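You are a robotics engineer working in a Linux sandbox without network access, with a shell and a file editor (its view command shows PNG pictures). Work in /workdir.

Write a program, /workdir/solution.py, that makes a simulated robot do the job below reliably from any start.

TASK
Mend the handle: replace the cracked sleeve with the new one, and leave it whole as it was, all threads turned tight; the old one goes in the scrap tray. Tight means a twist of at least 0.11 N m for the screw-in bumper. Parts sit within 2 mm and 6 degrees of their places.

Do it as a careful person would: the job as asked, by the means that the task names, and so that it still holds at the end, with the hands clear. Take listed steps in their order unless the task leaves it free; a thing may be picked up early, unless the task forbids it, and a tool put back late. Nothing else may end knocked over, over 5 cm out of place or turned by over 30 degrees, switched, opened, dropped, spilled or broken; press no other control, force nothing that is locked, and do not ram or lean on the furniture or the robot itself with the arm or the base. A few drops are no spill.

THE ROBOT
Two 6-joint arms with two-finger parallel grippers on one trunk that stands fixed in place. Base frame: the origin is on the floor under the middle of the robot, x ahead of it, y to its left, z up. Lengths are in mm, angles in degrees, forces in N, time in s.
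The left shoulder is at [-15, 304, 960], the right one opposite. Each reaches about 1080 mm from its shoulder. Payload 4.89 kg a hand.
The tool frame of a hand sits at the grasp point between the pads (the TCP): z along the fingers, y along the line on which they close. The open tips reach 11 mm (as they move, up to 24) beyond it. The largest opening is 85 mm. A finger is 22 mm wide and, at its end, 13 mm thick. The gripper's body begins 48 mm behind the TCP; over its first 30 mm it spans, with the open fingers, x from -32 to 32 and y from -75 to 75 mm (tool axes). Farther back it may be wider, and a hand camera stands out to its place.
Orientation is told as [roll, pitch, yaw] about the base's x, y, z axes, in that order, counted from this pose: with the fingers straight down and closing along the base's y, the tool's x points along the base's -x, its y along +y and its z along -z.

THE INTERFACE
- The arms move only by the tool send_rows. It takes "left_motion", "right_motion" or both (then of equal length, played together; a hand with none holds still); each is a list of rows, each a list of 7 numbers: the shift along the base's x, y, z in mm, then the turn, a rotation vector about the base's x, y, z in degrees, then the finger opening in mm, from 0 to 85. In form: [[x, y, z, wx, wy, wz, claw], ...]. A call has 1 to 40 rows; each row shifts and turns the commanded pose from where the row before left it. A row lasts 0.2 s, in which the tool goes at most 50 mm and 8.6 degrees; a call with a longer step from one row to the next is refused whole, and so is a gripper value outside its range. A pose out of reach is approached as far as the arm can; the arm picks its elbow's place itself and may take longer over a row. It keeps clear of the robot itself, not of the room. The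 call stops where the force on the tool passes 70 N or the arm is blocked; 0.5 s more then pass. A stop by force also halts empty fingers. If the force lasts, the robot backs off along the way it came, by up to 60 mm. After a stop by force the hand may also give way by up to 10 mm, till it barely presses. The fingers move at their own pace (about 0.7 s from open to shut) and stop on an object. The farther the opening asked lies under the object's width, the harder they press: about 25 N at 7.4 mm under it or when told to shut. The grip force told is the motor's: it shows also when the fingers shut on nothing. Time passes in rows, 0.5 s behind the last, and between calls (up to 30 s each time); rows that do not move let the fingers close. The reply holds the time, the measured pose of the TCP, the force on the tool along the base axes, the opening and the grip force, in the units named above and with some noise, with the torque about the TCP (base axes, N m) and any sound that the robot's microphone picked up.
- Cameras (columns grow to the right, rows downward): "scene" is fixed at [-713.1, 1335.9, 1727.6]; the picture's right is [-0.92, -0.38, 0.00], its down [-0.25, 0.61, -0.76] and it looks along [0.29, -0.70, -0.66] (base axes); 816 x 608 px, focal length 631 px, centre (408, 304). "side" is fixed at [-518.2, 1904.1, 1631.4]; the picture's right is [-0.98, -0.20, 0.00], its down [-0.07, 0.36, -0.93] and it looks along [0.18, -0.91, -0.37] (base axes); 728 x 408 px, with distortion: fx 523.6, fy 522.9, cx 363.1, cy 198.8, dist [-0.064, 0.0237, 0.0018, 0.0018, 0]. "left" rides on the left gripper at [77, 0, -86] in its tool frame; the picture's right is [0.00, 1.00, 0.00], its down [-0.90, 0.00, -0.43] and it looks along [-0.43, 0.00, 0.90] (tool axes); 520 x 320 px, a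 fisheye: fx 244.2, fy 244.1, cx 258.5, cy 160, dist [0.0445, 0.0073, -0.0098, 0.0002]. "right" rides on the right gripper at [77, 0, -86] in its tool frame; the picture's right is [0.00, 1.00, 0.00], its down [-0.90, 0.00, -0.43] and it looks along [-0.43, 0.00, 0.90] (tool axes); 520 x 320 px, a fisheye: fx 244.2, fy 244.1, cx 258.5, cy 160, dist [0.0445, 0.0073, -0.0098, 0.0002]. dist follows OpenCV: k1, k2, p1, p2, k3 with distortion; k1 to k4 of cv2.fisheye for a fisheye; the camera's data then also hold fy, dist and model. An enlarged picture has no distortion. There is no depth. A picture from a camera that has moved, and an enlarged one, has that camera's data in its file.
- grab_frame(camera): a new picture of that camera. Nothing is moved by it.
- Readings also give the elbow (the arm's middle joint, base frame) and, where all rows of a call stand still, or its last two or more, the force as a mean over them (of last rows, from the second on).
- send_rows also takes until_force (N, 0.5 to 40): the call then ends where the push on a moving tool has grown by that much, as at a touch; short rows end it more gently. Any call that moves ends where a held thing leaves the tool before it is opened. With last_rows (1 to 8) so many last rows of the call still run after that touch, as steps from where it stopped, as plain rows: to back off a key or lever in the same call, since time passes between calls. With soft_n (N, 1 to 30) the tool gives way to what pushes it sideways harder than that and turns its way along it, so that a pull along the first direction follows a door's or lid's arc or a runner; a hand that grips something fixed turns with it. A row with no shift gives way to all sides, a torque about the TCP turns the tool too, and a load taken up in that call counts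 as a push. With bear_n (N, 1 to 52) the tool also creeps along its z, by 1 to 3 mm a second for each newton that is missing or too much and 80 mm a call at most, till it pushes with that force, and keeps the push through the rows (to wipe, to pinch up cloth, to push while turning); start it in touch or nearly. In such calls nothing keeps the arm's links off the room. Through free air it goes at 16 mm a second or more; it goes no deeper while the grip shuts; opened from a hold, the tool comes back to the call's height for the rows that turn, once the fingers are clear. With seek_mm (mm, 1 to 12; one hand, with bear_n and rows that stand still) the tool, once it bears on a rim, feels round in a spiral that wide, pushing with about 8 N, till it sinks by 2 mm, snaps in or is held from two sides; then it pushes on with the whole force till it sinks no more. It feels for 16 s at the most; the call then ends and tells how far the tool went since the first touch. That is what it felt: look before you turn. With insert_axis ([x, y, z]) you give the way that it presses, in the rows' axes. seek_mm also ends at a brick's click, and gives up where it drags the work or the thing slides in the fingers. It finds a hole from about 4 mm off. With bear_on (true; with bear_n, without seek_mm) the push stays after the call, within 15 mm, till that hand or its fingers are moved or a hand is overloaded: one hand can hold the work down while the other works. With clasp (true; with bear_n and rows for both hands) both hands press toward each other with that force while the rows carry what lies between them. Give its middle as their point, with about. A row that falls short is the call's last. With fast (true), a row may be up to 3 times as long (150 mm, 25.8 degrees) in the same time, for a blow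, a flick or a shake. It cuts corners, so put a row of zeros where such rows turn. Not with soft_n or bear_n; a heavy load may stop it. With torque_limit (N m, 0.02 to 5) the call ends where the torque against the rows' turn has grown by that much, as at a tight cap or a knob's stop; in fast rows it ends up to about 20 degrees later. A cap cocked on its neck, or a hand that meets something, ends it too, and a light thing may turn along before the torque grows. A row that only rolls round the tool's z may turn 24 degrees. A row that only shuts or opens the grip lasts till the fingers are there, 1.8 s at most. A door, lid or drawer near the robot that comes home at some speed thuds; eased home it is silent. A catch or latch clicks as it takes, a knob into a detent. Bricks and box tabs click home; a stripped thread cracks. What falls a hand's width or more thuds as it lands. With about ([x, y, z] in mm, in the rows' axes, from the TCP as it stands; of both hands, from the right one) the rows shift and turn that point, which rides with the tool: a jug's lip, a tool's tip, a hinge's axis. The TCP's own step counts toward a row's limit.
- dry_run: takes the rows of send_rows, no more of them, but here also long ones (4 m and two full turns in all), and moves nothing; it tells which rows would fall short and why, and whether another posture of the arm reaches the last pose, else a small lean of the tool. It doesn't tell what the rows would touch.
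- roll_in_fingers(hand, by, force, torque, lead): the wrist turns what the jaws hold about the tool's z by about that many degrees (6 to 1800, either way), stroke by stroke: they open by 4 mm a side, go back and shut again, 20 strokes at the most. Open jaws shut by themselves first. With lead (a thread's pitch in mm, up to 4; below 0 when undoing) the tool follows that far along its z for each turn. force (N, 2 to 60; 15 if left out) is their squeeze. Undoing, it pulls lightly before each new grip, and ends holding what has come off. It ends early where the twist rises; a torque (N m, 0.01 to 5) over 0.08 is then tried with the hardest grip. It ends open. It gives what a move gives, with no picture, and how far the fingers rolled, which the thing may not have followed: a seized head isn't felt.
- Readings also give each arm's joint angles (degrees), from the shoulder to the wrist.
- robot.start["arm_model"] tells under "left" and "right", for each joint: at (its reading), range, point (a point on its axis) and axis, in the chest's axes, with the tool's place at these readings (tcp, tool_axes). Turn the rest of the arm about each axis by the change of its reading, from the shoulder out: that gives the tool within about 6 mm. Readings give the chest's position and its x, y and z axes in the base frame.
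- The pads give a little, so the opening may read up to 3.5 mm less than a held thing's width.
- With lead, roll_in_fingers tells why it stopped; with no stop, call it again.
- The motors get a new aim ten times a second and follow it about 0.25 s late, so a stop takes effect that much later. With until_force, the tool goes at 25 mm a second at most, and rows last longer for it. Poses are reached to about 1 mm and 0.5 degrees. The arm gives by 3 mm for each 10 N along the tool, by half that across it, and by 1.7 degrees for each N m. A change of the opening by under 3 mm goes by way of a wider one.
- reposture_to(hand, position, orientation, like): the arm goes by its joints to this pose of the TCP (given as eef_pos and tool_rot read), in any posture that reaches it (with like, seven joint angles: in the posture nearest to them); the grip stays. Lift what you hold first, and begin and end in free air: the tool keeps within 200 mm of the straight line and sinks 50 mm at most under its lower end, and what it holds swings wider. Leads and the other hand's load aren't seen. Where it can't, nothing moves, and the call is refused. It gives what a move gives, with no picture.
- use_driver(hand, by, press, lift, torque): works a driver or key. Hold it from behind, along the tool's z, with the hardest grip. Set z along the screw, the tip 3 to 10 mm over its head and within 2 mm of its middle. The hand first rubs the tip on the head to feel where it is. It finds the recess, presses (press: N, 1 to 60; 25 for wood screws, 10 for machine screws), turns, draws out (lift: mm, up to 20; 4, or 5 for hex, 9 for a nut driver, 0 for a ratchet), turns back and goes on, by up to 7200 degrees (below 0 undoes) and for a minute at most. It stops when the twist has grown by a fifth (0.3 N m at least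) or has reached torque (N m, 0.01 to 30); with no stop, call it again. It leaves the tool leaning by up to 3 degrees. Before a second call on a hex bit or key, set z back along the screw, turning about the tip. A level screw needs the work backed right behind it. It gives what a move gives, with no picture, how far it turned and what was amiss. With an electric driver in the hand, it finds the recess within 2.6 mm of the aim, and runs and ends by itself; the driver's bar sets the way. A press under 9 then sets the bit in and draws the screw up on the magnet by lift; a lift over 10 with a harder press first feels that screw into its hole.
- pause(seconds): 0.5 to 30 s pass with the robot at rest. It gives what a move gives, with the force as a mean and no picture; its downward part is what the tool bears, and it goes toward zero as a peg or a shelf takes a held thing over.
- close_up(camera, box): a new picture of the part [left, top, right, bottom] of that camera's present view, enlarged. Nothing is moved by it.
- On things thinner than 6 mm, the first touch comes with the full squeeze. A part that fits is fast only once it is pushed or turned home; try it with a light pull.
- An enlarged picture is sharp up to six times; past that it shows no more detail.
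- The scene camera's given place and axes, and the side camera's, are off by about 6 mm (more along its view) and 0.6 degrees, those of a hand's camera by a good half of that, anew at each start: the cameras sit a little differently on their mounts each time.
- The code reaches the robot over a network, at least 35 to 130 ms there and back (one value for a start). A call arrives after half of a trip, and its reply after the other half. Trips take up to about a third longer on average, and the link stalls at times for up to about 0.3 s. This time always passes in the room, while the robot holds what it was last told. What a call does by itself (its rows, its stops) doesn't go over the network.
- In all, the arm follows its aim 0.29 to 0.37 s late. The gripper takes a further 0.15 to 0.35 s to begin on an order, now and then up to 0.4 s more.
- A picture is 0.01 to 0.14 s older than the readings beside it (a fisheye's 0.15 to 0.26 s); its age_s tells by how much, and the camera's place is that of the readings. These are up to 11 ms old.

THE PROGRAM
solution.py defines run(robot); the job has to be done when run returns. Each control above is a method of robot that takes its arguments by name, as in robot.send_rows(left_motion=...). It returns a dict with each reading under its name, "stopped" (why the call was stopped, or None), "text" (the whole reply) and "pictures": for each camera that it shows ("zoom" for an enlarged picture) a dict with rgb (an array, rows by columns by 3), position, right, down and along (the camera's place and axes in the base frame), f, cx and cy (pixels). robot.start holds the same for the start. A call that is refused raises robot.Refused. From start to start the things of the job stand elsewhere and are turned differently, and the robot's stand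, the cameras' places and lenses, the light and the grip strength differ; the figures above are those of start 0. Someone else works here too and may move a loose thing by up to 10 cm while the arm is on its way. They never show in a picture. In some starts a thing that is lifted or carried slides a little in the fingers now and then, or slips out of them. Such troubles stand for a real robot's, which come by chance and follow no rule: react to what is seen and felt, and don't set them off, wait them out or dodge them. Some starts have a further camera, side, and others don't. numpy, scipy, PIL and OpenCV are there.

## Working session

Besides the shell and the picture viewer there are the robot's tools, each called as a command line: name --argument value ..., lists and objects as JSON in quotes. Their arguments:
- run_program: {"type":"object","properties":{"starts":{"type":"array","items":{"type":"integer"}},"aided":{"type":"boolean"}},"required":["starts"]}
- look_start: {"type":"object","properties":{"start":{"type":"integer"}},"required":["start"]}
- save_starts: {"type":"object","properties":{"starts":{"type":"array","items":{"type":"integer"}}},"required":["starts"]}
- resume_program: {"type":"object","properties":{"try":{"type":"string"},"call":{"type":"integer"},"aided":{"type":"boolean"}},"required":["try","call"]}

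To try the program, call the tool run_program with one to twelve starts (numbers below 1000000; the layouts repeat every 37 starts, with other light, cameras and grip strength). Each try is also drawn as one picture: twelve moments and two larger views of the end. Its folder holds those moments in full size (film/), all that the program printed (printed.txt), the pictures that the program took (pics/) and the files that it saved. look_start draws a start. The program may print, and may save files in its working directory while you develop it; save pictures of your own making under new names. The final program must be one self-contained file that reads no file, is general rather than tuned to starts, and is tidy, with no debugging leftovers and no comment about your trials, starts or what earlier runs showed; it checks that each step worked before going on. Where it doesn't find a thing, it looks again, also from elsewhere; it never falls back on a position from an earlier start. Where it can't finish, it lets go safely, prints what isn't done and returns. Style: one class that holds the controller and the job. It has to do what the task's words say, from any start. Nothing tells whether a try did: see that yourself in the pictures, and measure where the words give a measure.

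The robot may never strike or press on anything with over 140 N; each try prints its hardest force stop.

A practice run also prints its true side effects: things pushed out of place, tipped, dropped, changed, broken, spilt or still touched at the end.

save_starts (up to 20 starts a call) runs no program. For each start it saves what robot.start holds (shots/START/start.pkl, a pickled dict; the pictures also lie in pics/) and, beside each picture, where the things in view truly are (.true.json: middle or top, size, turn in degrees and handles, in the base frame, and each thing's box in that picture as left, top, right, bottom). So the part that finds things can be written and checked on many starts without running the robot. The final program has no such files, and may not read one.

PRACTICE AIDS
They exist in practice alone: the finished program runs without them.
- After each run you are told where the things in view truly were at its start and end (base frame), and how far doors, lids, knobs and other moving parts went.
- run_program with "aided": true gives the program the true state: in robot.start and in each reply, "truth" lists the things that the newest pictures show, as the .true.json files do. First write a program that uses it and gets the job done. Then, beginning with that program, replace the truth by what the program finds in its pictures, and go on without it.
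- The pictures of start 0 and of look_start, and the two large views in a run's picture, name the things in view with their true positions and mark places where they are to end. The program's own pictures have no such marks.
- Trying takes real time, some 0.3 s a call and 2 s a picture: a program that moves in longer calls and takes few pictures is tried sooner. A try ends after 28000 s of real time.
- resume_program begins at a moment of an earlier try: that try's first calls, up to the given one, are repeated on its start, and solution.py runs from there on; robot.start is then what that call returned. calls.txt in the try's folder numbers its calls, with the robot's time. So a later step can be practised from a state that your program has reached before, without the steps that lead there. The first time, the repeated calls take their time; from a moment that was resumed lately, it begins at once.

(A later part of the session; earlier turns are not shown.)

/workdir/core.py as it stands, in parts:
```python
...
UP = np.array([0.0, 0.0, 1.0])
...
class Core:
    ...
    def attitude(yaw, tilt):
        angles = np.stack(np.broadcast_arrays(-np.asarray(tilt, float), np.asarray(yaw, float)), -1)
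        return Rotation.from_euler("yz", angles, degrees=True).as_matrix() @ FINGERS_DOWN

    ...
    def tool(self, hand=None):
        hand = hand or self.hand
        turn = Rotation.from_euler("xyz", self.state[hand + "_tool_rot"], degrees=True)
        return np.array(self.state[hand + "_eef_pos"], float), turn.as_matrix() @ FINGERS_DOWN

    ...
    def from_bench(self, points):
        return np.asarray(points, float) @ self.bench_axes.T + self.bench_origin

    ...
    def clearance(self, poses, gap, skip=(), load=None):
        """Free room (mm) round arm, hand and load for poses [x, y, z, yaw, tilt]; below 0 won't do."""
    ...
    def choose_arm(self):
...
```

```bash
cd /workdir; cat > motion.py <<'E'

    # ---- motion
    def send(self, rows, **options):
        rows = [[float(v) for v in row] for row in rows]
        self.state = self.robot.send_rows(**{self.hand + "_motion": rows}, **options)
        stopped = self.state["stopped"]
        if stopped or "bear_n" in options or "soft_n" in options:
            self.aim, self.aim_axes = self.tool()
        else:
            for row in rows:
                self.aim = self.aim + row[:3]
                self.aim_axes = Rotation.from_rotvec(row[3:6], degrees=True).as_matrix() @ self.aim_axes
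        return stopped

    def pose(self):
        closing, along = self.aim_axes[:, 1], self.aim_axes[:, 2]
        yaw = np.degrees(np.arctan2(-closing[0], closing[1]))
        tilt = np.degrees(np.arctan2(along @ np.cross(closing, UP), -along[2]))
        return np.array([*self.aim, self.ahead + (yaw - self.ahead + 180) % 360 - 180, tilt])

    @staticmethod
    def sample(corners, step):
        path = [corners[0]]
        for a, b in zip(corners, corners[1:]):
            count = int(np.ceil(max(np.linalg.norm(b[:3] - a[:3]) / step, np.hypot(*(b[3:] - a[3:])) / 7.5)))
            path += list(np.linspace(a, b, count + 1)[1:])
        return np.array(path)

    def follow(self, corners, step=35, **options):
        path = self.sample([self.pose(), *[np.asarray(c, float) for c in corners]], step)
        path = path[1:] if len(path) > 1 else path
        axes = np.concatenate([self.aim_axes[None], self.attitude(path[:, 3], path[:, 4])])
        turns = Rotation.from_matrix(axes[1:] @ axes[:-1].transpose(0, 2, 1)).as_rotvec(degrees=True)
        rows = np.c_[np.diff(np.vstack([self.aim, path[:, :3]]), axis=0), turns, np.full(len(path), self.gap)]
        for first in range(0, len(rows), 39):
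            stopped = self.send([*rows[first:first + 39], [0] * 6 + [self.gap]], **options)
            if stopped:
                return stopped
        return None

    def route(self, start, goal, gap, load=None, skip=()):
        hub = self.from_bench([-40, 30, 0])
        floor = min(0, self.clearance(start, gap, skip, load)[0] - 1)
        for via_hub in (False, True):
            for height in sorted({max(start[2], goal[2], self.bench_origin[2] + h) for h in range(70, 350, 30)}):
                corners = [start, np.array([*start[:2], height, *start[3:]]), np.array([*goal[:2], height, *goal[3:]]), goal]
                if via_hub:
                    corners.insert(2, np.array([*hub[:2], height, *(start[3:] + goal[3:]) / 2]))
                across = self.sample(corners[1:-1], 15)
                free = self.clearance(across, gap, skip, load)
                if (free[2:-2].min(initial=99) > 10 and self.clearance(self.sample(corners, 15), gap, skip, load).min() > floor):
                    return corners[1:]
        return None

    def set_gap(self, gap):
        self.gap = gap
        return self.send([[0] * 6 + [gap]] * 2)
E
cat > e5.py <<'E'

import re
class Dev(Core):
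    def say(s,tag):
        r=s.state; h=s.hand
        extra=[l for l in r['text'].split('\n') if not re.match(r'(left_|right_|chest|clock|left joints|right joints|stops so|stopped)',l)]
        p,R=s.tool(); t=s.tr('sleeve',r)
        rel=None if t is None else ((np.array(t['centre'])-p)@R).round(1)
        print(tag,'t',r['clock'],'p',r[h+'_eef_pos'],'gap',r[h+'_finger_gap'],r[h+'_grip_force'],'stop',r['stopped'],extra,'| sl',t and t['centre'],t and t['tilt'],'rel',rel,'tray',(s.tr('scrap tray',r) or {}).get('top'))
    def tr(s,name,r):
        for t in r.get('truth',[]):
            if t['name']==name: return t
    def snap(s,tag):
        r=s.robot.grab_frame(camera=s.hand); t=s.tr('sleeve',r); s.state['truth']=r['truth']; s.say(tag); return t
    def study(s):
        r=s.robot.start; t=s.tr('cracked sleeve',r); h=np.array(t['centre']); h[2]=740
        s.bench_origin=h; s.bench_axes=Rotation.from_euler('z',t['yaw']+90,degrees=True).as_matrix(); s.choose_arm()
        s.aim,s.aim_axes=s.tool(); s.gap=60
        t=s.tr('scrap tray',r); tp=np.array(t.get('top',t.get('centre'))); tp[2]=740
        s.things['tray']=(tp,Rotation.from_euler('z',t['yaw'],degrees=True).as_matrix(),(-50,-60,0),(50,60,28))
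        s.things['handle']=(h,np.eye(3),None,(15.5,15.5,160))
        sp=np.array(s.tr('sleeve',r)['centre']); sp[2]=740
        for rep in range(3):
          for att in range(3):
            s.things['sleeve']=(sp,np.eye(3),None,(15.5,15.5,64))
            Y,T=np.meshgrid(s.ahead+np.arange(-165,166,15),np.arange(-45,46,5)); Y=Y.ravel();T=T.ravel()
            P=np.c_[np.tile(sp+[0,0,58],(len(Y),1)),Y,T]
            cl=np.minimum(s.clearance(P,60,('sleeve',)),s.clearance(P+[0,0,60,0,0],60))
            k=np.argmin(np.abs(T)+np.abs(Y-s.ahead)*.05-np.minimum(cl,20)*1.5+1000*(cl<0)); g=P[k]; hov=g+[0,0,60,0,0]
            s.gap=60; s.follow(s.route(s.pose(),hov,60)); t=s.snap('hover')
            if t['tilt']>10: return
            new=np.array(t['centre']); new[2]=740
            if np.linalg.norm(new-sp)<3: break
            print('MOVED',sp,new); sp=new
          s.follow([g],step=15); s.say('down'); s.set_gap(23); s.say('grip')
          del s.things['sleeve']
          st=s.follow([g+[0,0,30,0,0]],step=15); s.say('lift')
          top=np.array([*g[:2],990,*g[3:]]) if s.clearance([*g[:2],990,*g[3:]],31)[0]>0 else g+[0,0,90,0,0]
          st=st or s.follow([top]); s.say('up')
          st=st or s.follow([[*h[:2],990,s.ahead,g[4]]]); s.snap('over')
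          st=st or s.follow([top,g+[0,0,15,0,0]]); s.say('back')
          if st:
              s.robot.pause(seconds=2); t=s.snap('lost')
              if t is None or t['tilt']>10: return
              sp=np.array(t['centre']); sp[2]=740; continue
          s.follow([g+[0,0,-10,0,0]],step=3,until_force=3); s.say('touch'); s.set_gap(60); s.follow([hov]); t=s.snap('clear'); sp=np.array(t['centre']); sp[2]=740
def run(robot): Dev(robot).study()
E
cat core.py motion.py e5.py > solution.py
```

```text
(no output)
```

run_program --starts '[1,2,3,4,5,6,7,8,9,10,27,12]' --aided true

```text
start 1: the program crashed; ended at 0 s after 0 calls; force stops 0; side effects: none; picture: runs/010_start1/film.png
truly, at the start (base frame, mm): sleeve middle [852.0, 138.0, 772.0], turned -81.0 degrees; cream butt cap middle [844.0, 264.0, 872.0], turned -45.0 degrees; screw-in bumper middle [844.0, 264.0, 875.0], turned -45.0 degrees; cracked sleeve middle [844.0, 264.0, 818.0], turned -45.0 degrees; scrap tray top [964.0, 186.0, 744.0], turned -45.0 degrees; nickel joint pin middle [583.0, 341.0, 788.0], turned -45.0 degrees; cream joint collar middle [468.0, 455.0, 766.0], turned -45.0 degrees; black joint ring middle [506.0, 417.0, 760.0], turned -45.0 degrees; brass joint ring middle [544.0, 379.0, 760.0], turned -45.0 degrees; red joint protector middle [621.0, 303.0, 774.0], turned -45.0 degrees; joint parts board middle [525.0, 398.0, 755.0], turned -45.0 degrees; purple stitch ring middle [430.0, 494.0, 761.0], turned -45.0 degrees
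truly, at the end (base frame, mm): sleeve middle [852.0, 138.0, 772.0], turned -81.0 degrees; cream butt cap middle [844.0, 264.0, 872.0], turned -45.0 degrees; screw-in bumper middle [844.0, 264.0, 875.0], turned -45.0 degrees; cracked sleeve middle [844.0, 264.0, 818.0], turned -45.0 degrees; scrap tray top [964.0, 186.0, 744.0], turned -45.0 degrees; nickel joint pin middle [583.0, 341.0, 788.0], turned -45.0 degrees; cream joint collar middle [468.0, 455.0, 766.0], turned -45.0 degrees; black joint ring middle [506.0, 417.0, 760.0], turned -45.0 degrees; brass joint ring middle [544.0, 379.0, 760.0], turned -45.0 degrees; red joint protector middle [621.0, 303.0, 774.0], turned -45.0 degrees; joint parts board middle [525.0, 398.0, 755.0], turned -45.0 degrees; purple stitch ring middle [430.0, 494.0, 761.0], turned -45.0 degrees
Traceback (most recent call last):
  File "solution.py", line 235, in run
    def run(robot): Dev(robot).study()
                    ~~~~~~~~~~~~~~~~^^
  File "solution.py", line 218, in study
    s.gap=60; s.follow(s.route(s.pose(),hov,60)); t=s.snap('hover')
              ~~~~~~~~^^^^^^^^^^^^^^^^^^^^^^^^^^
  File "solution.py", line 161, in follow
    path = self.sample([self.pose(), *[np.asarray(c, float) for c in corners]], step)
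                                                                     ^^^^^^^
TypeError: 'NoneType' object is not iterable

start 2: the program crashed; ended at 0 s after 0 calls; force stops 0; side effects: none; picture: runs/010_start2/film.png
truly, at the start (base frame, mm): sleeve middle [926.0, -356.0, 772.0], turned 112.0 degrees; cream butt cap middle [783.0, -310.0, 872.0], turned -90.0 degrees; screw-in bumper middle [783.0, -310.0, 875.0], turned -90.0 degrees; cracked sleeve middle [783.0, -310.0, 818.0], turned -90.0 degrees; scrap tray top [697.0, -398.0, 744.0], turned -50.0 degrees
truly, at the end (base frame, mm): sleeve middle [926.0, -356.0, 772.0], turned 112.0 degrees; cream butt cap middle [783.0, -310.0, 872.0], turned -90.0 degrees; screw-in bumper middle [783.0, -310.0, 875.0], turned -90.0 degrees; cracked sleeve middle [783.0, -310.0, 818.0], turned -90.0 degrees; scrap tray top [697.0, -398.0, 744.0], turned -50.0 degrees
Traceback (most recent call last):
  File "solution.py", line 235, in run
    def run(robot): Dev(robot).study()
                    ~~~~~~~~~~~~~~~~^^
  File "solution.py", line 218, in study
    s.gap=60; s.follow(s.route(s.pose(),hov,60)); t=s.snap('hover')
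              ~~~~~~~~^^^^^^^^^^^^^^^^^^^^^^^^^^
  File "solution.py", line 161, in follow
    path = self.sample([self.pose(), *[np.asarray(c, float) for c in corners]], step)
                                                                     ^^^^^^^
TypeError: 'NoneType' object is not iterable

start 3: the program crashed; ended at 0 s after 0 calls; force stops 0; side effects: none; picture: runs/010_start3/film.png
truly, at the start (base frame, mm): sleeve middle [981.0, 225.0, 772.0], turned -177.0 degrees; black stitch ring middle [808.0, 370.0, 853.0], turned -45.0 degrees; red trim ring middle [808.0, 370.0, 858.0], turned -45.0 degrees; cream butt cap middle [808.0, 370.0, 872.0], turned -45.0 degrees; screw-in bumper middle [808.0, 370.0, 875.0], turned -45.0 degrees; cracked sleeve middle [808.0, 370.0, 818.0], turned -45.0 degrees; scrap tray top [734.0, 211.0, 744.0], turned -133.0 degrees; nickel joint pin middle [547.0, 447.0, 788.0], turned -45.0 degrees; brass joint ring middle [509.0, 485.0, 760.0], turned -45.0 degrees; black joint ring middle [471.0, 523.0, 760.0], turned -45.0 degrees; cream joint collar middle [433.0, 561.0, 766.0], turned -45.0 degrees; red joint protector middle [585.0, 409.0, 774.0], turned -45.0 degrees; joint parts board middle [490.0, 504.0, 755.0], turned -45.0 degrees; purple stitch ring middle [395.0, 600.0, 761.0], turned -45.0 degrees; scrap tray middle [734.0, 211.0, 754.0], turned -133.0 degrees; pin joint leaflet middle [772.0, 807.0, 873.0], turned -45.0 degrees
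truly, at the end (base frame, mm): sleeve middle [981.0, 225.0, 772.0], turned -177.0 degrees; black stitch ring middle [808.0, 370.0, 853.0], turned -45.0 degrees; red trim ring middle [808.0, 370.0, 858.0], turned -45.0 degrees; cream butt cap middle [808.0, 370.0, 872.0], turned -45.0 degrees; screw-in bumper middle [808.0, 370.0, 875.0], turned -45.0 degrees; cracked sleeve middle [808.0, 370.0, 818.0], turned -45.0 degrees; scrap tray top [734.0, 211.0, 744.0], turned -133.0 degrees; nickel joint pin middle [547.0, 447.0, 788.0], turned -45.0 degrees; brass joint ring middle [509.0, 485.0, 760.0], turned -45.0 degrees; black joint ring middle [471.0, 523.0, 760.0], turned -45.0 degrees; cream joint collar middle [433.0, 561.0, 766.0], turned -45.0 degrees; red joint protector middle [585.0, 409.0, 774.0], turned -45.0 degrees; joint parts board middle [490.0, 504.0, 755.0], turned -45.0 degrees; purple stitch ring middle [395.0, 600.0, 761.0], turned -45.0 degrees; scrap tray middle [734.0, 211.0, 754.0], turned -133.0 degrees; pin joint leaflet middle [772.0, 807.0, 873.0], turned -45.0 degrees
Traceback (most recent call last):
  File "solution.py", line 235, in run
    def run(robot): Dev(robot).study()
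                    ~~~~~~~~~~~~~~~~^^
  File "solution.py", line 218, in study
    s.gap=60; s.follow(s.route(s.pose(),hov,60)); t=s.snap('hover')
              ~~~~~~~~^^^^^^^^^^^^^^^^^^^^^^^^^^
  File "solution.py", line 161, in follow
    path = self.sample([self.pose(), *[np.asarray(c, float) for c in corners]], step)
                                                                     ^^^^^^^
TypeError: 'NoneType' object is not iterable

start 4: the program crashed; ended at 0 s after 0 calls; force stops 0; side effects: none; picture: runs/010_start4/film.png
truly, at the start (base frame, mm): sleeve middle [906.0, 279.0, 772.0], turned 79.0 degrees; cream butt cap middle [808.0, 299.0, 872.0], turned -45.0 degrees; screw-in bumper middle [808.0, 299.0, 875.0], turned -45.0 degrees; cracked sleeve middle [808.0, 299.0, 818.0], turned -45.0 degrees; scrap tray top [701.0, 194.0, 744.0], turned 134.0 degrees; nickel joint pin middle [547.0, 376.0, 788.0], turned -45.0 degrees; cream joint collar middle [433.0, 491.0, 766.0], turned -45.0 degrees; black joint ring middle [471.0, 453.0, 760.0], turned -45.0 degrees; brass joint ring middle [509.0, 414.0, 760.0], turned -45.0 degrees; joint parts board middle [490.0, 433.0, 755.0], turned -45.0 degrees; red joint protector middle [585.0, 338.0, 774.0], turned -45.0 degrees; purple stitch ring middle [395.0, 529.0, 761.0], turned -45.0 degrees; blue chalk box middle [331.0, 628.0, 751.0], turned -37.0 degrees; green tip tin middle [398.0, 695.0, 748.0], turned -51.0 degrees
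truly, at the end (base frame, mm): sleeve middle [906.0, 279.0, 772.0], turned 79.0 degrees; cream butt cap middle [808.0, 299.0, 872.0], turned -45.0 degrees; screw-in bumper middle [808.0, 299.0, 875.0], turned -45.0 degrees; cracked sleeve middle [808.0, 299.0, 818.0], turned -45.0 degrees; scrap tray top [701.0, 194.0, 744.0], turned 134.0 degrees; nickel joint pin middle [547.0, 376.0, 788.0], turned -45.0 degrees; cream joint collar middle [433.0, 491.0, 766.0], turned -45.0 degrees; black joint ring middle [471.0, 453.0, 760.0], turned -45.0 degrees; brass joint ring middle [509.0, 414.0, 760.0], turned -45.0 degrees; joint parts board middle [490.0, 433.0, 755.0], turned -45.0 degrees; red joint protector middle [585.0, 338.0, 774.0], turned -45.0 degrees; purple stitch ring middle [395.0, 529.0, 761.0], turned -45.0 degrees; blue chalk box middle [331.0, 628.0, 751.0], turned -37.0 degrees; green tip tin middle [398.0, 695.0, 748.0], turned -51.0 degrees
Traceback (most recent call last):
  File "solution.py", line 235, in run
    def run(robot): Dev(robot).study()
                    ~~~~~~~~~~~~~~~~^^
  File "solution.py", line 218, in study
    s.gap=60; s.follow(s.route(s.pose(),hov,60)); t=s.snap('hover')
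              ~~~~~~~~^^^^^^^^^^^^^^^^^^^^^^^^^^
  File "solution.py", line 161, in follow
    path = self.sample([self.pose(), *[np.asarray(c, float) for c in corners]], step)
                                                                     ^^^^^^^
TypeError: 'NoneType' object is not iterable

start 5: the program ran to its end; ended at 60 s after 39 calls; force stops 0; side effects: none; picture: runs/010_start5/film.png
truly, at the start (base frame, mm): sleeve middle [665.0, 317.0, 772.0], turned -169.0 degrees; black stitch ring middle [773.0, 334.0, 853.0], turned -45.0 degrees; cream butt cap middle [773.0, 334.0, 872.0], turned -45.0 degrees; screw-in bumper middle [773.0, 334.0, 875.0], turned -45.0 degrees; cracked sleeve middle [773.0, 334.0, 818.0], turned -45.0 degrees; scrap tray top [809.0, 146.0, 744.0], turned 122.0 degrees; nickel joint pin middle [512.0, 412.0, 788.0], turned -45.0 degrees; red joint protector middle [550.0, 373.0, 774.0], turned -45.0 degrees; brass joint ring middle [474.0, 450.0, 760.0], turned -45.0 degrees; black joint ring middle [436.0, 488.0, 760.0], turned -45.0 degrees; joint parts board middle [455.0, 469.0, 755.0], turned -45.0 degrees; cream joint collar middle [397.0, 526.0, 766.0], turned -45.0 degrees; pin joint leaflet middle [737.0, 772.0, 873.0], turned -45.0 degrees; purple stitch ring middle [359.0, 564.0, 761.0], turned -45.0 degrees
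truly, at the end (base frame, mm): sleeve middle [664.0, 316.0, 772.0], turned -168.0 degrees; black stitch ring middle [773.0, 334.0, 853.0], turned -45.0 degrees; cream butt cap middle [773.0, 334.0, 872.0], turned -45.0 degrees; screw-in bumper middle [773.0, 334.0, 875.0], turned -45.0 degrees; cracked sleeve middle [773.0, 334.0, 818.0], turned -45.0 degrees; scrap tray top [809.0, 146.0, 744.0], turned 122.0 degrees; red joint protector middle [550.0, 373.0, 774.0], turned -45.0 degrees; nickel joint pin middle [512.0, 412.0, 788.0], turned -45.0 degrees; scrap tray middle [809.0, 146.0, 754.0], turned 122.0 degrees; brass joint ring middle [474.0, 450.0, 760.0], turned -45.0 degrees; joint parts board middle [455.0, 469.0, 755.0], turned -45.0 degrees; black joint ring middle [436.0, 488.0, 760.0], turned -45.0 degrees; cream joint collar middle [397.0, 526.0, 766.0], turned -45.0 degrees; purple stitch ring middle [359.0, 564.0, 761.0], turned -45.0 degrees; handle leaflet middle [1067.0, 479.0, 873.0], turned -43.0 degrees
 stop None [] | sl [665.0, 317.0, 772.0] 1 rel [ 0.9 -0.2 24.9] tray [809.0, 146.0, 744.0]
lift t 30.1 p [665.6, 315.4, 828.3] gap 30.7 40.8 stop None [] | sl [664.0, 316.0, 803.0] 1 rel [ 1.5  0.6 25.3] tray [809.0, 146.0, 744.0]
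up t 32.0 p [666.8, 316.3, 988.5] gap 30.7 41.0 stop None [] | sl [665.0, 317.0, 963.0] 1 rel [ 1.7  0.7 25.5] tray [809.0, 146.0, 744.0]
over t 33.7 p [772.5, 332.9, 989.2] gap 30.7 41.2 stop None [] | sl [772.0, 333.0, 964.0] 1 rel [ 0.4  0.  25.2] tray [809.0, 146.0, 744.0]
back t 36.6 p [667.3, 316.1, 813.4] gap 30.7 41.2 stop None [] | sl [666.0, 317.0, 788.0] 1 rel [ 1.1  0.9 25.4] tray [809.0, 146.0, 744.0]
touch t 38.7 p [665.5, 316.4, 796.6] gap 30.7 41.0 stop stopped in row 8 (left hand): the force on the tool changed by as much as was asked; the commanded pose now lies on the row's line, as far along as the tool got [] | sl [665.0, 316.0, 772.0] 1 rel [ 0.4 -0.5 24.6] tray [809.0, 146.0, 744.0]
clear t 41.7 p [664.3, 316.1, 858.3] gap 60.7 0.1 stop None [] | sl [665.0, 316.0, 772.0] 0 rel [-0.4 -0.  86.3] tray [809.0, 146.0, 744.0]
hover t 43.0 p [664.3, 316.1, 858.0] gap 60.7 0.0 stop None [] | sl [665.0, 316.0, 772.0] 0 rel [-0.5 -0.  86. ] tray [809.0, 146.0, 744.0]
down t 44.8 p [666.5, 316.4, 796.8] gap 60.4 0.1 stop None [] | sl [665.0, 316.0, 772.0] 0 rel [ 1.6 -0.2 24.8] tray [809.0, 146.0, 744.0]
grip t 47.1 p [666.5, 316.4, 796.8] gap 30.8 41.1 stop None [] | sl [665.0, 316.0, 772.0] 0 rel [ 1.6 -0.3 24.8] tray [809.0, 146.0, 744.0]
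lift t 48.4 p [665.7, 315.1, 827.8] gap 30.8 40.7 stop None [] | sl [665.0, 316.0, 803.0] 0 rel [ 0.7  0.9 24.8] tray [809.0, 146.0, 744.0]
up t 50.3 p [662.4, 314.9, 990.7] gap 30.8 40.6 stop None [] | sl [663.0, 315.0, 965.0] 0 rel [-0.6  0.1 25.7] tray [809.0, 146.0, 744.0]
over t 52.1 p [774.7, 331.7, 989.2] gap 30.8 40.7 stop None [] | sl [774.0, 332.0, 964.0] 0 rel [ 0.8  0.4 25.2] tray [809.0, 146.0, 744.0]
back t 55.1 p [664.5, 316.1, 812.9] gap 30.8 40.8 stop None [] | sl [664.0, 315.0, 787.0] 0 rel [ 0.7 -1.1 25.9] tray [809.0, 146.0, 744.0]
touch t 57.2 p [665.7, 315.3, 797.7] gap 30.8 41.2 stop stopped in row 8 (left hand): the force on the tool changed by as much as was asked; the commanded pose now lies on the row's line, as far along as the tool got [] | sl [665.0, 316.0, 772.0] 0 rel [ 0.7  0.7 25.7] tray [809.0, 146.0, 744.0]
clear t 60.3 p [664.2, 316.1, 858.2] gap 60.7 0.0 stop None [] | sl [664.0, 316.0, 772.0] 0 rel [ 0.5 -0.1 86.2] tray [809.0, 146.0, 744.0]

start 6: the program ran to its end; ended at 57 s after 35 calls; force stops 0; side effects: none; picture: runs/010_start6/film.png
truly, at the start (base frame, mm): sleeve middle [638.0, -435.0, 772.0], turned -123.0 degrees; cream butt cap middle [733.0, -360.0, 872.0], turned -90.0 degrees; screw-in bumper middle [733.0, -360.0, 875.0], turned -90.0 degrees; cracked sleeve middle [733.0, -360.0, 818.0], turned -90.0 degrees; scrap tray top [763.0, -500.0, 744.0], turned -90.0 degrees; nickel joint pin middle [603.0, -121.0, 788.0], turned -90.0 degrees; brass joint ring middle [603.0, -67.0, 760.0], turned -90.0 degrees; black joint ring middle [603.0, -13.0, 760.0], turned -90.0 degrees; cream joint collar middle [603.0, 41.0, 766.0], turned -90.0 degrees; red joint protector middle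 [603.0, -175.0, 774.0], turned -90.0 degrees; joint parts board middle [603.0, -40.0, 755.0], turned -90.0 degrees; purple stitch ring middle [603.0, 95.0, 761.0], turned -90.0 degrees
truly, at the end (base frame, mm): sleeve middle [637.0, -433.0, 772.0], turned -113.0 degrees; black stitch ring middle [733.0, -360.0, 853.0], turned -90.0 degrees; red trim ring middle [733.0, -360.0, 858.0], turned -90.0 degrees; cream butt cap middle [733.0, -360.0, 872.0], turned -90.0 degrees; screw-in bumper middle [733.0, -360.0, 875.0], turned -90.0 degrees; cracked sleeve middle [733.0, -360.0, 818.0], turned -90.0 degrees; scrap tray top [763.0, -500.0, 744.0], turned -90.0 degrees; scrap tray middle [763.0, -500.0, 754.0], turned -90.0 degrees; red joint protector middle [603.0, -175.0, 774.0], turned -90.0 degrees; nickel joint pin middle [603.0, -121.0, 788.0], turned -90.0 degrees; handle leaflet middle [987.0, -464.0, 873.0], turned -94.0 degrees; brass joint ring middle [603.0, -67.0, 760.0], turned -90.0 degrees; joint parts board middle [603.0, -40.0, 755.0], turned -90.0 degrees; black joint ring middle [603.0, -13.0, 760.0], turned -90.0 degrees; cream joint collar middle [603.0, 41.0, 766.0], turned -90.0 degrees; purple stitch ring middle [603.0, 95.0, 761.0], turned -90.0 degrees
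 0.7  0.1 26.9] tray [763.0, -500.0, 744.0]
lift t 26.8 p [636.5, -434.8, 829.8] gap 30.3 21.8 stop None [] | sl [637.0, -434.0, 802.0] 0 rel [-0.3  0.8 27.8] tray [763.0, -500.0, 744.0]
up t 28.7 p [637.2, -433.0, 990.3] gap 30.3 21.3 stop None [] | sl [638.0, -433.0, 964.0] 0 rel [-0.7  0.1 26.3] tray [763.0, -500.0, 744.0]
over t 30.4 p [732.3, -359.1, 992.6] gap 30.3 21.6 stop None [] | sl [734.0, -359.0, 964.0] 0 rel [-1.6  0.2 28.6] tray [763.0, -500.0, 744.0]
back t 33.3 p [636.9, -435.8, 813.6] gap 30.3 21.6 stop None [] | sl [637.0, -435.0, 787.0] 0 rel [ 0.1  0.8 26.6] tray [763.0, -500.0, 744.0]
touch t 35.5 p [636.4, -434.5, 799.0] gap 30.3 21.4 stop stopped in row 8 (right hand): the force on the tool changed by as much as was asked; the commanded pose now lies on the row's line, as far along as the tool got [] | sl [637.0, -434.0, 772.0] 0 rel [-0.5  0.6 27. ] tray [763.0, -500.0, 744.0]
clear t 38.4 p [637.6, -434.6, 858.4] gap 60.4 0.0 stop None [] | sl [637.0, -434.0, 772.0] 0 rel [ 0.2  0.8 86.4] tray [763.0, -500.0, 744.0]
hover t 40.4 p [638.0, -433.9, 856.9] gap 60.4 0.1 stop None [] | sl [637.0, -434.0, 772.0] 0 rel [ 0.5  0.1 84.9] tray [763.0, -500.0, 744.0]
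down t 42.1 p [638.1, -434.5, 798.3] gap 60.4 0.1 stop None [] | sl [637.0, -434.0, 772.0] 0 rel [ 1.   0.5 26.3] tray [763.0, -500.0, 744.0]
grip t 44.5 p [638.1, -434.5, 798.3] gap 30.5 20.7 stop None [] | sl [637.0, -434.0, 772.0] 0 rel [ 1.   0.5 26.3] tray [763.0, -500.0, 744.0]
lift t 45.7 p [636.9, -434.9, 827.7] gap 30.5 21.0 stop None [] | sl [637.0, -435.0, 802.0] 0 rel [-0.3  0.  25.7] tray [763.0, -500.0, 744.0]
up t 47.7 p [637.3, -433.0, 990.6] gap 30.5 21.6 stop None [] | sl [637.0, -433.0, 964.0] 0 rel [ 0.2  0.1 26.6] tray [763.0, -500.0, 744.0]
over t 49.4 p [733.4, -359.0, 990.3] gap 30.5 21.6 stop None [] | sl [733.0, -359.0, 964.0] 0 rel [ 0.3  0.  26.3] tray [763.0, -500.0, 744.0]
back t 52.4 p [636.4, -434.3, 812.2] gap 30.5 21.5 stop None [] | sl [636.0, -434.0, 786.0] 0 rel [ 0.3  0.3 26.2] tray [763.0, -500.0, 744.0]
touch t 54.5 p [638.0, -433.6, 798.5] gap 30.5 20.8 stop stopped in row 8 (right hand): the force on the tool changed by as much as was asked; the commanded pose now lies on the row's line, as far along as the tool got [] | sl [637.0, -433.0, 772.0] 0 rel [ 0.9  0.6 26.5] tray [763.0, -500.0, 744.0]
clear t 57.3 p [637.1, -434.1, 857.0] gap 60.6 0.1 stop None [] | sl [637.0, -433.0, 772.0] 0 rel [ 0.7  1.1 85. ] tray [763.0, -500.0, 744.0]

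start 7: the program crashed; ended at 0 s after 0 calls; force stops 0; side effects: none; picture: runs/010_start7/film.png
truly, at the start (base frame, mm): sleeve middle [1045.0, 297.0, 772.0], turned 123.0 degrees; cream butt cap middle [879.0, 299.0, 872.0], turned -45.0 degrees; screw-in bumper middle [879.0, 299.0, 875.0], turned -45.0 degrees; cracked sleeve middle [879.0, 299.0, 818.0], turned -45.0 degrees; scrap tray top [882.0, 76.0, 744.0], turned 120.0 degrees; cream joint collar middle [503.0, 491.0, 766.0], turned -45.0 degrees; black joint ring middle [542.0, 453.0, 760.0], turned -45.0 degrees; nickel joint pin middle [618.0, 376.0, 788.0], turned -45.0 degrees; purple stitch ring middle [465.0, 529.0, 761.0], turned -45.0 degrees; brass joint ring middle [580.0, 414.0, 760.0], turned -45.0 degrees; joint parts board middle [561.0, 433.0, 755.0], turned -45.0 degrees; red joint protector middle [656.0, 338.0, 774.0], turned -45.0 degrees; blue chalk box middle [402.0, 628.0, 751.0], turned -37.0 degrees
truly, at the end (base frame, mm): sleeve middle [1045.0, 297.0, 772.0], turned 123.0 degrees; cream butt cap middle [879.0, 299.0, 872.0], turned -45.0 degrees; screw-in bumper middle [879.0, 299.0, 875.0], turned -45.0 degrees; cracked sleeve middle [879.0, 299.0, 818.0], turned -45.0 degrees; scrap tray top [882.0, 76.0, 744.0], turned 120.0 degrees; cream joint collar middle [503.0, 491.0, 766.0], turned -45.0 degrees; black joint ring middle [542.0, 453.0, 760.0], turned -45.0 degrees; nickel joint pin middle [618.0, 376.0, 788.0], turned -45.0 degrees; purple stitch ring middle [465.0, 529.0, 761.0], turned -45.0 degrees; brass joint ring middle [580.0, 414.0, 760.0], turned -45.0 degrees; joint parts board middle [561.0, 433.0, 755.0], turned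 -45.0 degrees; red joint protector middle [656.0, 338.0, 774.0], turned -45.0 degrees; blue chalk box middle [402.0, 628.0, 751.0], turned -37.0 degrees
Traceback (most recent call last):
  File "solution.py", line 235, in run
    def run(robot): Dev(robot).study()
                    ~~~~~~~~~~~~~~~~^^
  File "solution.py", line 218, in study
    s.gap=60; s.follow(s.route(s.pose(),hov,60)); t=s.snap('hover')
              ~~~~~~~~^^^^^^^^^^^^^^^^^^^^^^^^^^
  File "solution.py", line 161, in follow
    path = self.sample([self.pose(), *[np.asarray(c, float) for c in corners]], step)
                                                                     ^^^^^^^
TypeError: 'NoneType' object is not iterable

start 8: the program ran to its end; ended at 58 s after 39 calls; force stops 0; side effects: none; picture: runs/010_start8/film.png
truly, at the start (base frame, mm): sleeve middle [757.0, 273.0, 772.0], turned 63.0 degrees; cream butt cap middle [879.0, 299.0, 872.0], turned -45.0 degrees; screw-in bumper middle [879.0, 299.0, 875.0], turned -45.0 degrees; cracked sleeve middle [879.0, 299.0, 818.0], turned -45.0 degrees; scrap tray top [924.0, 128.0, 744.0], turned -164.0 degrees; nickel joint pin middle [618.0, 376.0, 788.0], turned -45.0 degrees; black joint ring middle [542.0, 453.0, 760.0], turned -45.0 degrees; cream joint collar middle [503.0, 491.0, 766.0], turned -45.0 degrees; brass joint ring middle [580.0, 414.0, 760.0], turned -45.0 degrees; joint parts board middle [561.0, 433.0, 755.0], turned -45.0 degrees; red joint protector middle [656.0, 338.0, 774.0], turned -45.0 degrees; purple stitch ring middle [465.0, 529.0, 761.0], turned -45.0 degrees; blue chalk box middle [402.0, 628.0, 751.0], turned -37.0 degrees; green tip tin middle [469.0, 695.0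, 748.0], turned -51.0 degrees; pin joint leaflet middle [843.0, 737.0, 873.0], turned -45.0 degrees
truly, at the end (base frame, mm): sleeve middle [756.0, 271.0, 772.0], turned 63.0 degrees; cream butt cap middle [879.0, 299.0, 872.0], turned -45.0 degrees; screw-in bumper middle [879.0, 299.0, 875.0], turned -45.0 degrees; cracked sleeve middle [879.0, 299.0, 818.0], turned -45.0 degrees; scrap tray top [924.0, 128.0, 744.0], turned -164.0 degrees; red joint protector middle [656.0, 338.0, 774.0], turned -45.0 degrees; nickel joint pin middle [618.0, 376.0, 788.0], turned -45.0 degrees; brass joint ring middle [580.0, 414.0, 760.0], turned -45.0 degrees; scrap tray middle [924.0, 128.0, 754.0], turned -164.0 degrees; joint parts board middle [561.0, 433.0, 755.0], turned -45.0 degrees; black joint ring middle [542.0, 453.0, 760.0], turned -45.0 degrees; cream joint collar middle [503.0, 491.0, 766.0], turned -45.0 degrees; purple stitch ring middle [465.0, 529.0, 761.0], turned -45.0 degrees; handle leaflet middle [1151.0, 415.0, 873.0], turned -47.0 degrees
 stop None [] | sl [757.0, 272.0, 772.0] 0 rel [ 0.5  0.8 26.3] tray [924.0, 128.0, 744.0]
lift t 28.0 p [756.6, 272.6, 827.4] gap 31.1 35.2 stop None [] | sl [757.0, 272.0, 802.0] 0 rel [-0.3 -0.6 25.4] tray [924.0, 128.0, 744.0]
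up t 29.8 p [756.0, 271.4, 991.3] gap 31.1 35.0 stop None [] | sl [756.0, 272.0, 965.0] 0 rel [ 0.   0.6 26.3] tray [924.0, 128.0, 744.0]
over t 31.5 p [877.7, 295.6, 989.3] gap 31.1 35.0 stop None [] | sl [878.0, 296.0, 964.0] 0 rel [-0.4  0.3 25.3] tray [924.0, 128.0, 744.0]
back t 34.4 p [759.5, 272.1, 812.5] gap 31.1 34.4 stop None [] | sl [759.0, 272.0, 786.0] 0 rel [ 0.5 -0.1 26.5] tray [924.0, 128.0, 744.0]
touch t 36.5 p [757.0, 272.0, 796.8] gap 31.1 35.1 stop stopped in row 8 (left hand): the force on the tool changed by as much as was asked; the commanded pose now lies on the row's line, as far along as the tool got [] | sl [757.0, 271.0, 772.0] 0 rel [ 0.  -1.  24.8] tray [924.0, 128.0, 744.0]
clear t 39.3 p [756.6, 271.5, 858.5] gap 59.8 0.0 stop None [] | sl [756.0, 272.0, 772.0] 0 rel [ 0.4  0.4 86.5] tray [924.0, 128.0, 744.0]
hover t 41.5 p [755.6, 271.9, 858.1] gap 59.8 0.1 stop None [] | sl [756.0, 272.0, 772.0] 0 rel [-0.6 -0.1 86.1] tray [924.0, 128.0, 744.0]
down t 43.2 p [755.6, 271.5, 798.7] gap 59.8 0.0 stop None [] | sl [756.0, 272.0, 772.0] 0 rel [-0.5  0.4 26.7] tray [924.0, 128.0, 744.0]
grip t 45.5 p [755.6, 271.5, 798.8] gap 31.3 35.4 stop None [] | sl [756.0, 272.0, 772.0] 0 rel [-0.5  0.4 26.8] tray [924.0, 128.0, 744.0]
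lift t 46.7 p [755.2, 270.9, 828.7] gap 31.3 35.0 stop None [] | sl [756.0, 271.0, 802.0] 0 rel [-0.9  0.  26.7] tray [924.0, 128.0, 744.0]
up t 48.6 p [754.1, 271.7, 993.3] gap 31.3 35.6 stop None [] | sl [755.0, 272.0, 966.0] 0 rel [-1.   0.2 27.3] tray [924.0, 128.0, 744.0]
over t 50.2 p [878.3, 300.3, 991.3] gap 31.3 35.6 stop None [] | sl [879.0, 300.0, 965.0] 0 rel [-0.7 -0.4 26.3] tray [924.0, 128.0, 744.0]
back t 53.1 p [757.0, 272.4, 810.6] gap 31.3 35.6 stop None [] | sl [757.0, 273.0, 785.0] 0 rel [-0.1  0.6 25.6] tray [924.0, 128.0, 744.0]
touch t 55.2 p [756.6, 271.0, 798.7] gap 31.3 35.1 stop stopped in row 8 (left hand): the force on the tool changed by as much as was asked; the commanded pose now lies on the row's line, as far along as the tool got [] | sl [756.0, 272.0, 772.0] 0 rel [ 0.5  1.  26.7] tray [924.0, 128.0, 744.0]
clear t 57.9 p [755.7, 272.0, 857.5] gap 60.0 0.0 stop None [] | sl [756.0, 271.0, 772.0] 0 rel [-0.4 -1.  85.5] tray [924.0, 128.0, 744.0]

start 9: the program ran to its end; ended at 63 s after 39 calls; force stops 0; side effects: none; picture: runs/010_start9/film.png
truly, at the start (base frame, mm): sleeve middle [742.0, 187.0, 772.0], turned 163.0 degrees; black stitch ring middle [773.0, 334.0, 853.0], turned -45.0 degrees; cream butt cap middle [773.0, 334.0, 872.0], turned -45.0 degrees; screw-in bumper middle [773.0, 334.0, 875.0], turned -45.0 degrees; cracked sleeve middle [773.0, 334.0, 818.0], turned -45.0 degrees; scrap tray top [868.0, 226.0, 744.0], turned -17.0 degrees; nickel joint pin middle [512.0, 412.0, 788.0], turned -45.0 degrees; pin joint leaflet middle [737.0, 772.0, 873.0], turned -45.0 degrees; brass joint ring middle [474.0, 450.0, 760.0], turned -45.0 degrees; black joint ring middle [436.0,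 488.0, 760.0], turned -45.0 degrees; red joint protector middle [550.0, 373.0, 774.0], turned -45.0 degrees; cream joint collar middle [397.0, 526.0, 766.0], turned -45.0 degrees; joint parts board middle [455.0, 469.0, 755.0], turned -45.0 degrees; purple stitch ring middle [359.0, 564.0, 761.0], turned -45.0 degrees
truly, at the end (base frame, mm): sleeve middle [742.0, 186.0, 772.0], turned 166.0 degrees; black stitch ring middle [773.0, 334.0, 853.0], turned -45.0 degrees; red trim ring middle [773.0, 334.0, 858.0], turned -45.0 degrees; cream butt cap middle [773.0, 334.0, 872.0], turned -45.0 degrees; screw-in bumper middle [773.0, 334.0, 875.0], turned -45.0 degrees; cracked sleeve middle [773.0, 334.0, 818.0], turned -45.0 degrees; scrap tray top [868.0, 226.0, 744.0], turned -17.0 degrees; scrap tray middle [868.0, 226.0, 754.0], turned -17.0 degrees; red joint protector middle [550.0, 373.0, 774.0], turned -45.0 degrees; nickel joint pin middle [512.0, 412.0, 788.0], turned -45.0 degrees; brass joint ring middle [474.0, 450.0, 760.0], turned -45.0 degrees; handle leaflet middle [1053.0, 457.0, 873.0], turned -45.0 degrees; joint parts board middle [455.0, 469.0, 755.0], turned -45.0 degrees; black joint ring middle [436.0, 488.0, 760.0], turned -45.0 degrees
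 stop None [] | sl [742.0, 186.0, 772.0] 0 rel [ 1.3  0.1 25.7] tray [868.0, 226.0, 744.0]
lift t 31.0 p [742.7, 185.7, 827.8] gap 30.3 23.3 stop None [] | sl [741.0, 185.0, 802.0] 0 rel [ 1.7 -0.6 25.8] tray [868.0, 226.0, 744.0]
up t 32.9 p [743.1, 186.6, 991.0] gap 30.3 23.4 stop None [] | sl [742.0, 187.0, 965.0] 0 rel [ 1.1  0.4 26. ] tray [868.0, 226.0, 744.0]
over t 34.8 p [773.4, 333.4, 989.0] gap 30.3 23.1 stop None [] | sl [772.0, 333.0, 963.0] 0 rel [ 1.4 -0.3 26. ] tray [868.0, 226.0, 744.0]
back t 38.1 p [743.4, 184.6, 813.8] gap 30.3 23.7 stop None [] | sl [742.0, 185.0, 788.0] 0 rel [ 1.4  0.5 25.8] tray [868.0, 226.0, 744.0]
touch t 40.2 p [744.5, 185.2, 798.4] gap 30.3 23.4 stop stopped in row 8 (left hand): the force on the tool changed by as much as was asked; the commanded pose now lies on the row's line, as far along as the tool got [] | sl [742.0, 186.0, 772.0] 0 rel [ 2.4  1.  26.4] tray [868.0, 226.0, 744.0]
clear t 43.0 p [741.1, 188.9, 857.6] gap 60.8 0.1 stop None [] | sl [742.0, 186.0, 772.0] 0 rel [-0.8 -2.8 85.6] tray [868.0, 226.0, 744.0]
hover t 45.0 p [740.5, 186.2, 857.8] gap 60.8 0.2 stop None [] | sl [742.0, 186.0, 772.0] 0 rel [-1.6 -0.2 85.8] tray [868.0, 226.0, 744.0]
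down t 46.8 p [742.3, 187.0, 796.6] gap 60.8 0.0 stop None [] | sl [742.0, 186.0, 772.0] 0 rel [ 0.3 -0.9 24.6] tray [868.0, 226.0, 744.0]
grip t 49.2 p [742.3, 186.9, 796.7] gap 30.7 23.3 stop None [] | sl [742.0, 187.0, 772.0] 1 rel [ 0.2  0.2 24.7] tray [868.0, 226.0, 744.0]
lift t 50.5 p [741.6, 186.7, 826.5] gap 30.7 23.0 stop None [] | sl [742.0, 187.0, 802.0] 1 rel [-0.5  0.3 24.5] tray [868.0, 226.0, 744.0]
up t 52.4 p [741.2, 187.0, 990.2] gap 30.7 23.6 stop None [] | sl [741.0, 187.0, 964.0] 1 rel [ 0.1  0.1 26.2] tray [868.0, 226.0, 744.0]
over t 54.4 p [772.5, 333.8, 988.0] gap 30.7 23.6 stop None [] | sl [773.0, 334.0, 962.0] 1 rel [-0.6  0.2 26. ] tray [868.0, 226.0, 744.0]
back t 57.5 p [741.2, 187.0, 811.9] gap 30.7 23.3 stop None [] | sl [742.0, 187.0, 786.0] 0 rel [-0.9 -0.  25.9] tray [868.0, 226.0, 744.0]
touch t 59.7 p [739.7, 186.8, 797.0] gap 30.7 23.7 stop stopped in row 8 (left hand): the force on the tool changed by as much as was asked; the commanded pose now lies on the row's line, as far along as the tool got [] | sl [742.0, 186.0, 772.0] 0 rel [-2.3 -0.9 25. ] tray [868.0, 226.0, 744.0]
clear t 62.7 p [744.0, 186.2, 858.7] gap 60.9 0.0 stop None [] | sl [742.0, 186.0, 772.0] 0 rel [ 2.  -0.1 86.7] tray [868.0, 226.0, 744.0]

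start 10: the program ran to its end; ended at 52 s after 34 calls; force stops 0; side effects: none; picture: runs/010_start10/film.png
truly, at the start (base frame, mm): sleeve middle [804.0, 224.0, 772.0], turned 87.0 degrees; black stitch ring middle [808.0, 370.0, 853.0], turned -45.0 degrees; cream butt cap middle [808.0, 370.0, 872.0], turned -45.0 degrees; screw-in bumper middle [808.0, 370.0, 875.0], turned -45.0 degrees; cracked sleeve middle [808.0, 370.0, 818.0], turned -45.0 degrees; scrap tray top [928.0, 292.0, 744.0], turned -45.0 degrees; nickel joint pin middle [547.0, 447.0, 788.0], turned -45.0 degrees; cream joint collar middle [433.0, 561.0, 766.0], turned -45.0 degrees; black joint ring middle [471.0, 523.0, 760.0], turned -45.0 degrees; brass joint ring middle [509.0, 485.0, 760.0], turned -45.0 degrees; purple stitch ring middle [395.0, 600.0, 761.0], turned -45.0 degrees; joint parts board middle [490.0, 504.0, 755.0], turned -45.0 degrees; red joint protector middle [585.0, 409.0, 774.0], turned -45.0 degrees; blue chalk box middle [331.0, 699.0, 751.0], turned -37.0 degrees; green tip tin middle [398.0, 766.0, 748.0], turned -51.0 degrees; pin joint leaflet middle [772.0, 807.0, 873.0], turned -45.0 degrees
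truly, at the end (base frame, mm): sleeve middle [808.0, 222.0, 772.0], turned 82.0 degrees; black stitch ring middle [808.0, 370.0, 853.0], turned -45.0 degrees; red trim ring middle [808.0, 370.0, 858.0], turned -45.0 degrees; cream butt cap middle [808.0, 370.0, 872.0], turned -45.0 degrees; screw-in bumper middle [808.0, 370.0, 875.0], turned -45.0 degrees; cracked sleeve middle [808.0, 370.0, 818.0], turned -45.0 degrees; scrap tray top [928.0, 292.0, 744.0], turned -45.0 degrees; scrap tray middle [928.0, 292.0, 754.0], turned -45.0 degrees; red joint protector middle [585.0, 409.0, 774.0], turned -45.0 degrees; nickel joint pin middle [547.0, 447.0, 788.0], turned -45.0 degrees; handle leaflet middle [1076.0, 485.0, 873.0], turned -44.0 degrees; brass joint ring middle [509.0, 485.0, 760.0], turned -45.0 degrees; joint parts board middle [490.0, 504.0, 755.0], turned -45.0 degrees
g left the tool; the commanded pose is now the measured one [] | sl [806.0, 223.0, 772.0] 0 rel [ 0.  -1.  55.6] tray [928.0, 292.0, 744.0]
up t 30.2 p [806.0, 224.0, 827.6] gap 23.3 0.0 stop stopped in row 3 (left hand): the held thing left the tool; the commanded pose is now the measured one [] | sl [806.0, 223.0, 772.0] 0 rel [ 0.  -1.  55.6] tray [928.0, 292.0, 744.0]
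over t 30.2 p [806.0, 224.0, 827.6] gap 23.3 0.0 stop stopped in row 3 (left hand): the held thing left the tool; the commanded pose is now the measured one [] | sl [806.0, 223.0, 772.0] 0 rel [ 0.  -1.  55.6] tray [928.0, 292.0, 744.0]
back t 30.2 p [806.0, 224.0, 827.6] gap 23.3 0.0 stop stopped in row 3 (left hand): the held thing left the tool; the commanded pose is now the measured one [] | sl [806.0, 223.0, 772.0] 0 rel [ 0.  -1.  55.6] tray [928.0, 292.0, 744.0]
lost t 30.2 p [806.0, 224.0, 827.6] gap 23.3 0.0 stop stopped in row 3 (left hand): the held thing left the tool; the commanded pose is now the measured one [] | sl [806.0, 223.0, 772.0] 0 rel [ 0.  -1.  55.6] tray [928.0, 292.0, 744.0]
hover t 34.9 p [806.5, 222.0, 859.9] gap 60.4 0.1 stop None [] | sl [806.0, 223.0, 772.0] 0 rel [ 0.2  1.1 87.9] tray [928.0, 292.0, 744.0]
down t 36.6 p [804.0, 220.5, 798.5] gap 60.4 0.1 stop None [] | sl [806.0, 223.0, 772.0] 0 rel [-2.3  2.2 26.5] tray [928.0, 292.0, 744.0]
grip t 38.9 p [804.0, 220.5, 798.7] gap 30.0 25.2 stop None [] | sl [807.0, 222.0, 772.0] 0 rel [-3.2  1.1 26.7] tray [928.0, 292.0, 744.0]
lift t 40.2 p [805.4, 221.8, 829.1] gap 30.0 24.6 stop None [] | sl [807.0, 223.0, 802.0] 0 rel [-1.8  1.  27.1] tray [928.0, 292.0, 744.0]
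up t 42.0 p [804.4, 223.3, 991.4] gap 30.0 24.8 stop None [] | sl [806.0, 222.0, 964.0] 0 rel [-1.5 -1.5 27.4] tray [928.0, 292.0, 744.0]
over t 43.9 p [807.0, 368.6, 990.0] gap 30.0 25.4 stop None [] | sl [809.0, 369.0, 963.0] 0 rel [-2.1  0.1 27. ] tray [928.0, 292.0, 744.0]
back t 47.0 p [804.9, 223.0, 814.7] gap 30.0 25.0 stop None [] | sl [807.0, 222.0, 788.0] 0 rel [-2.  -1.3 26.7] tray [928.0, 292.0, 744.0]
touch t 49.1 p [806.1, 221.4, 799.0] gap 30.0 25.5 stop stopped in row 8 (left hand): the force on the tool changed by as much as was asked; the commanded pose now lies on the row's line, as far along as the tool got [] | sl [808.0, 222.0, 772.0] 0 rel [-2.   0.4 27. ] tray [928.0, 292.0, 744.0]
clear t 51.9 p [806.8, 224.4, 855.5] gap 60.4 0.0 stop None [] | sl [808.0, 222.0, 772.0] 0 rel [-1.  -2.5 83.5] tray [928.0, 292.0, 744.0]

start 27: the program crashed; ended at 0 s after 0 calls; force stops 0; side effects: none; picture: runs/010_start27/film.png
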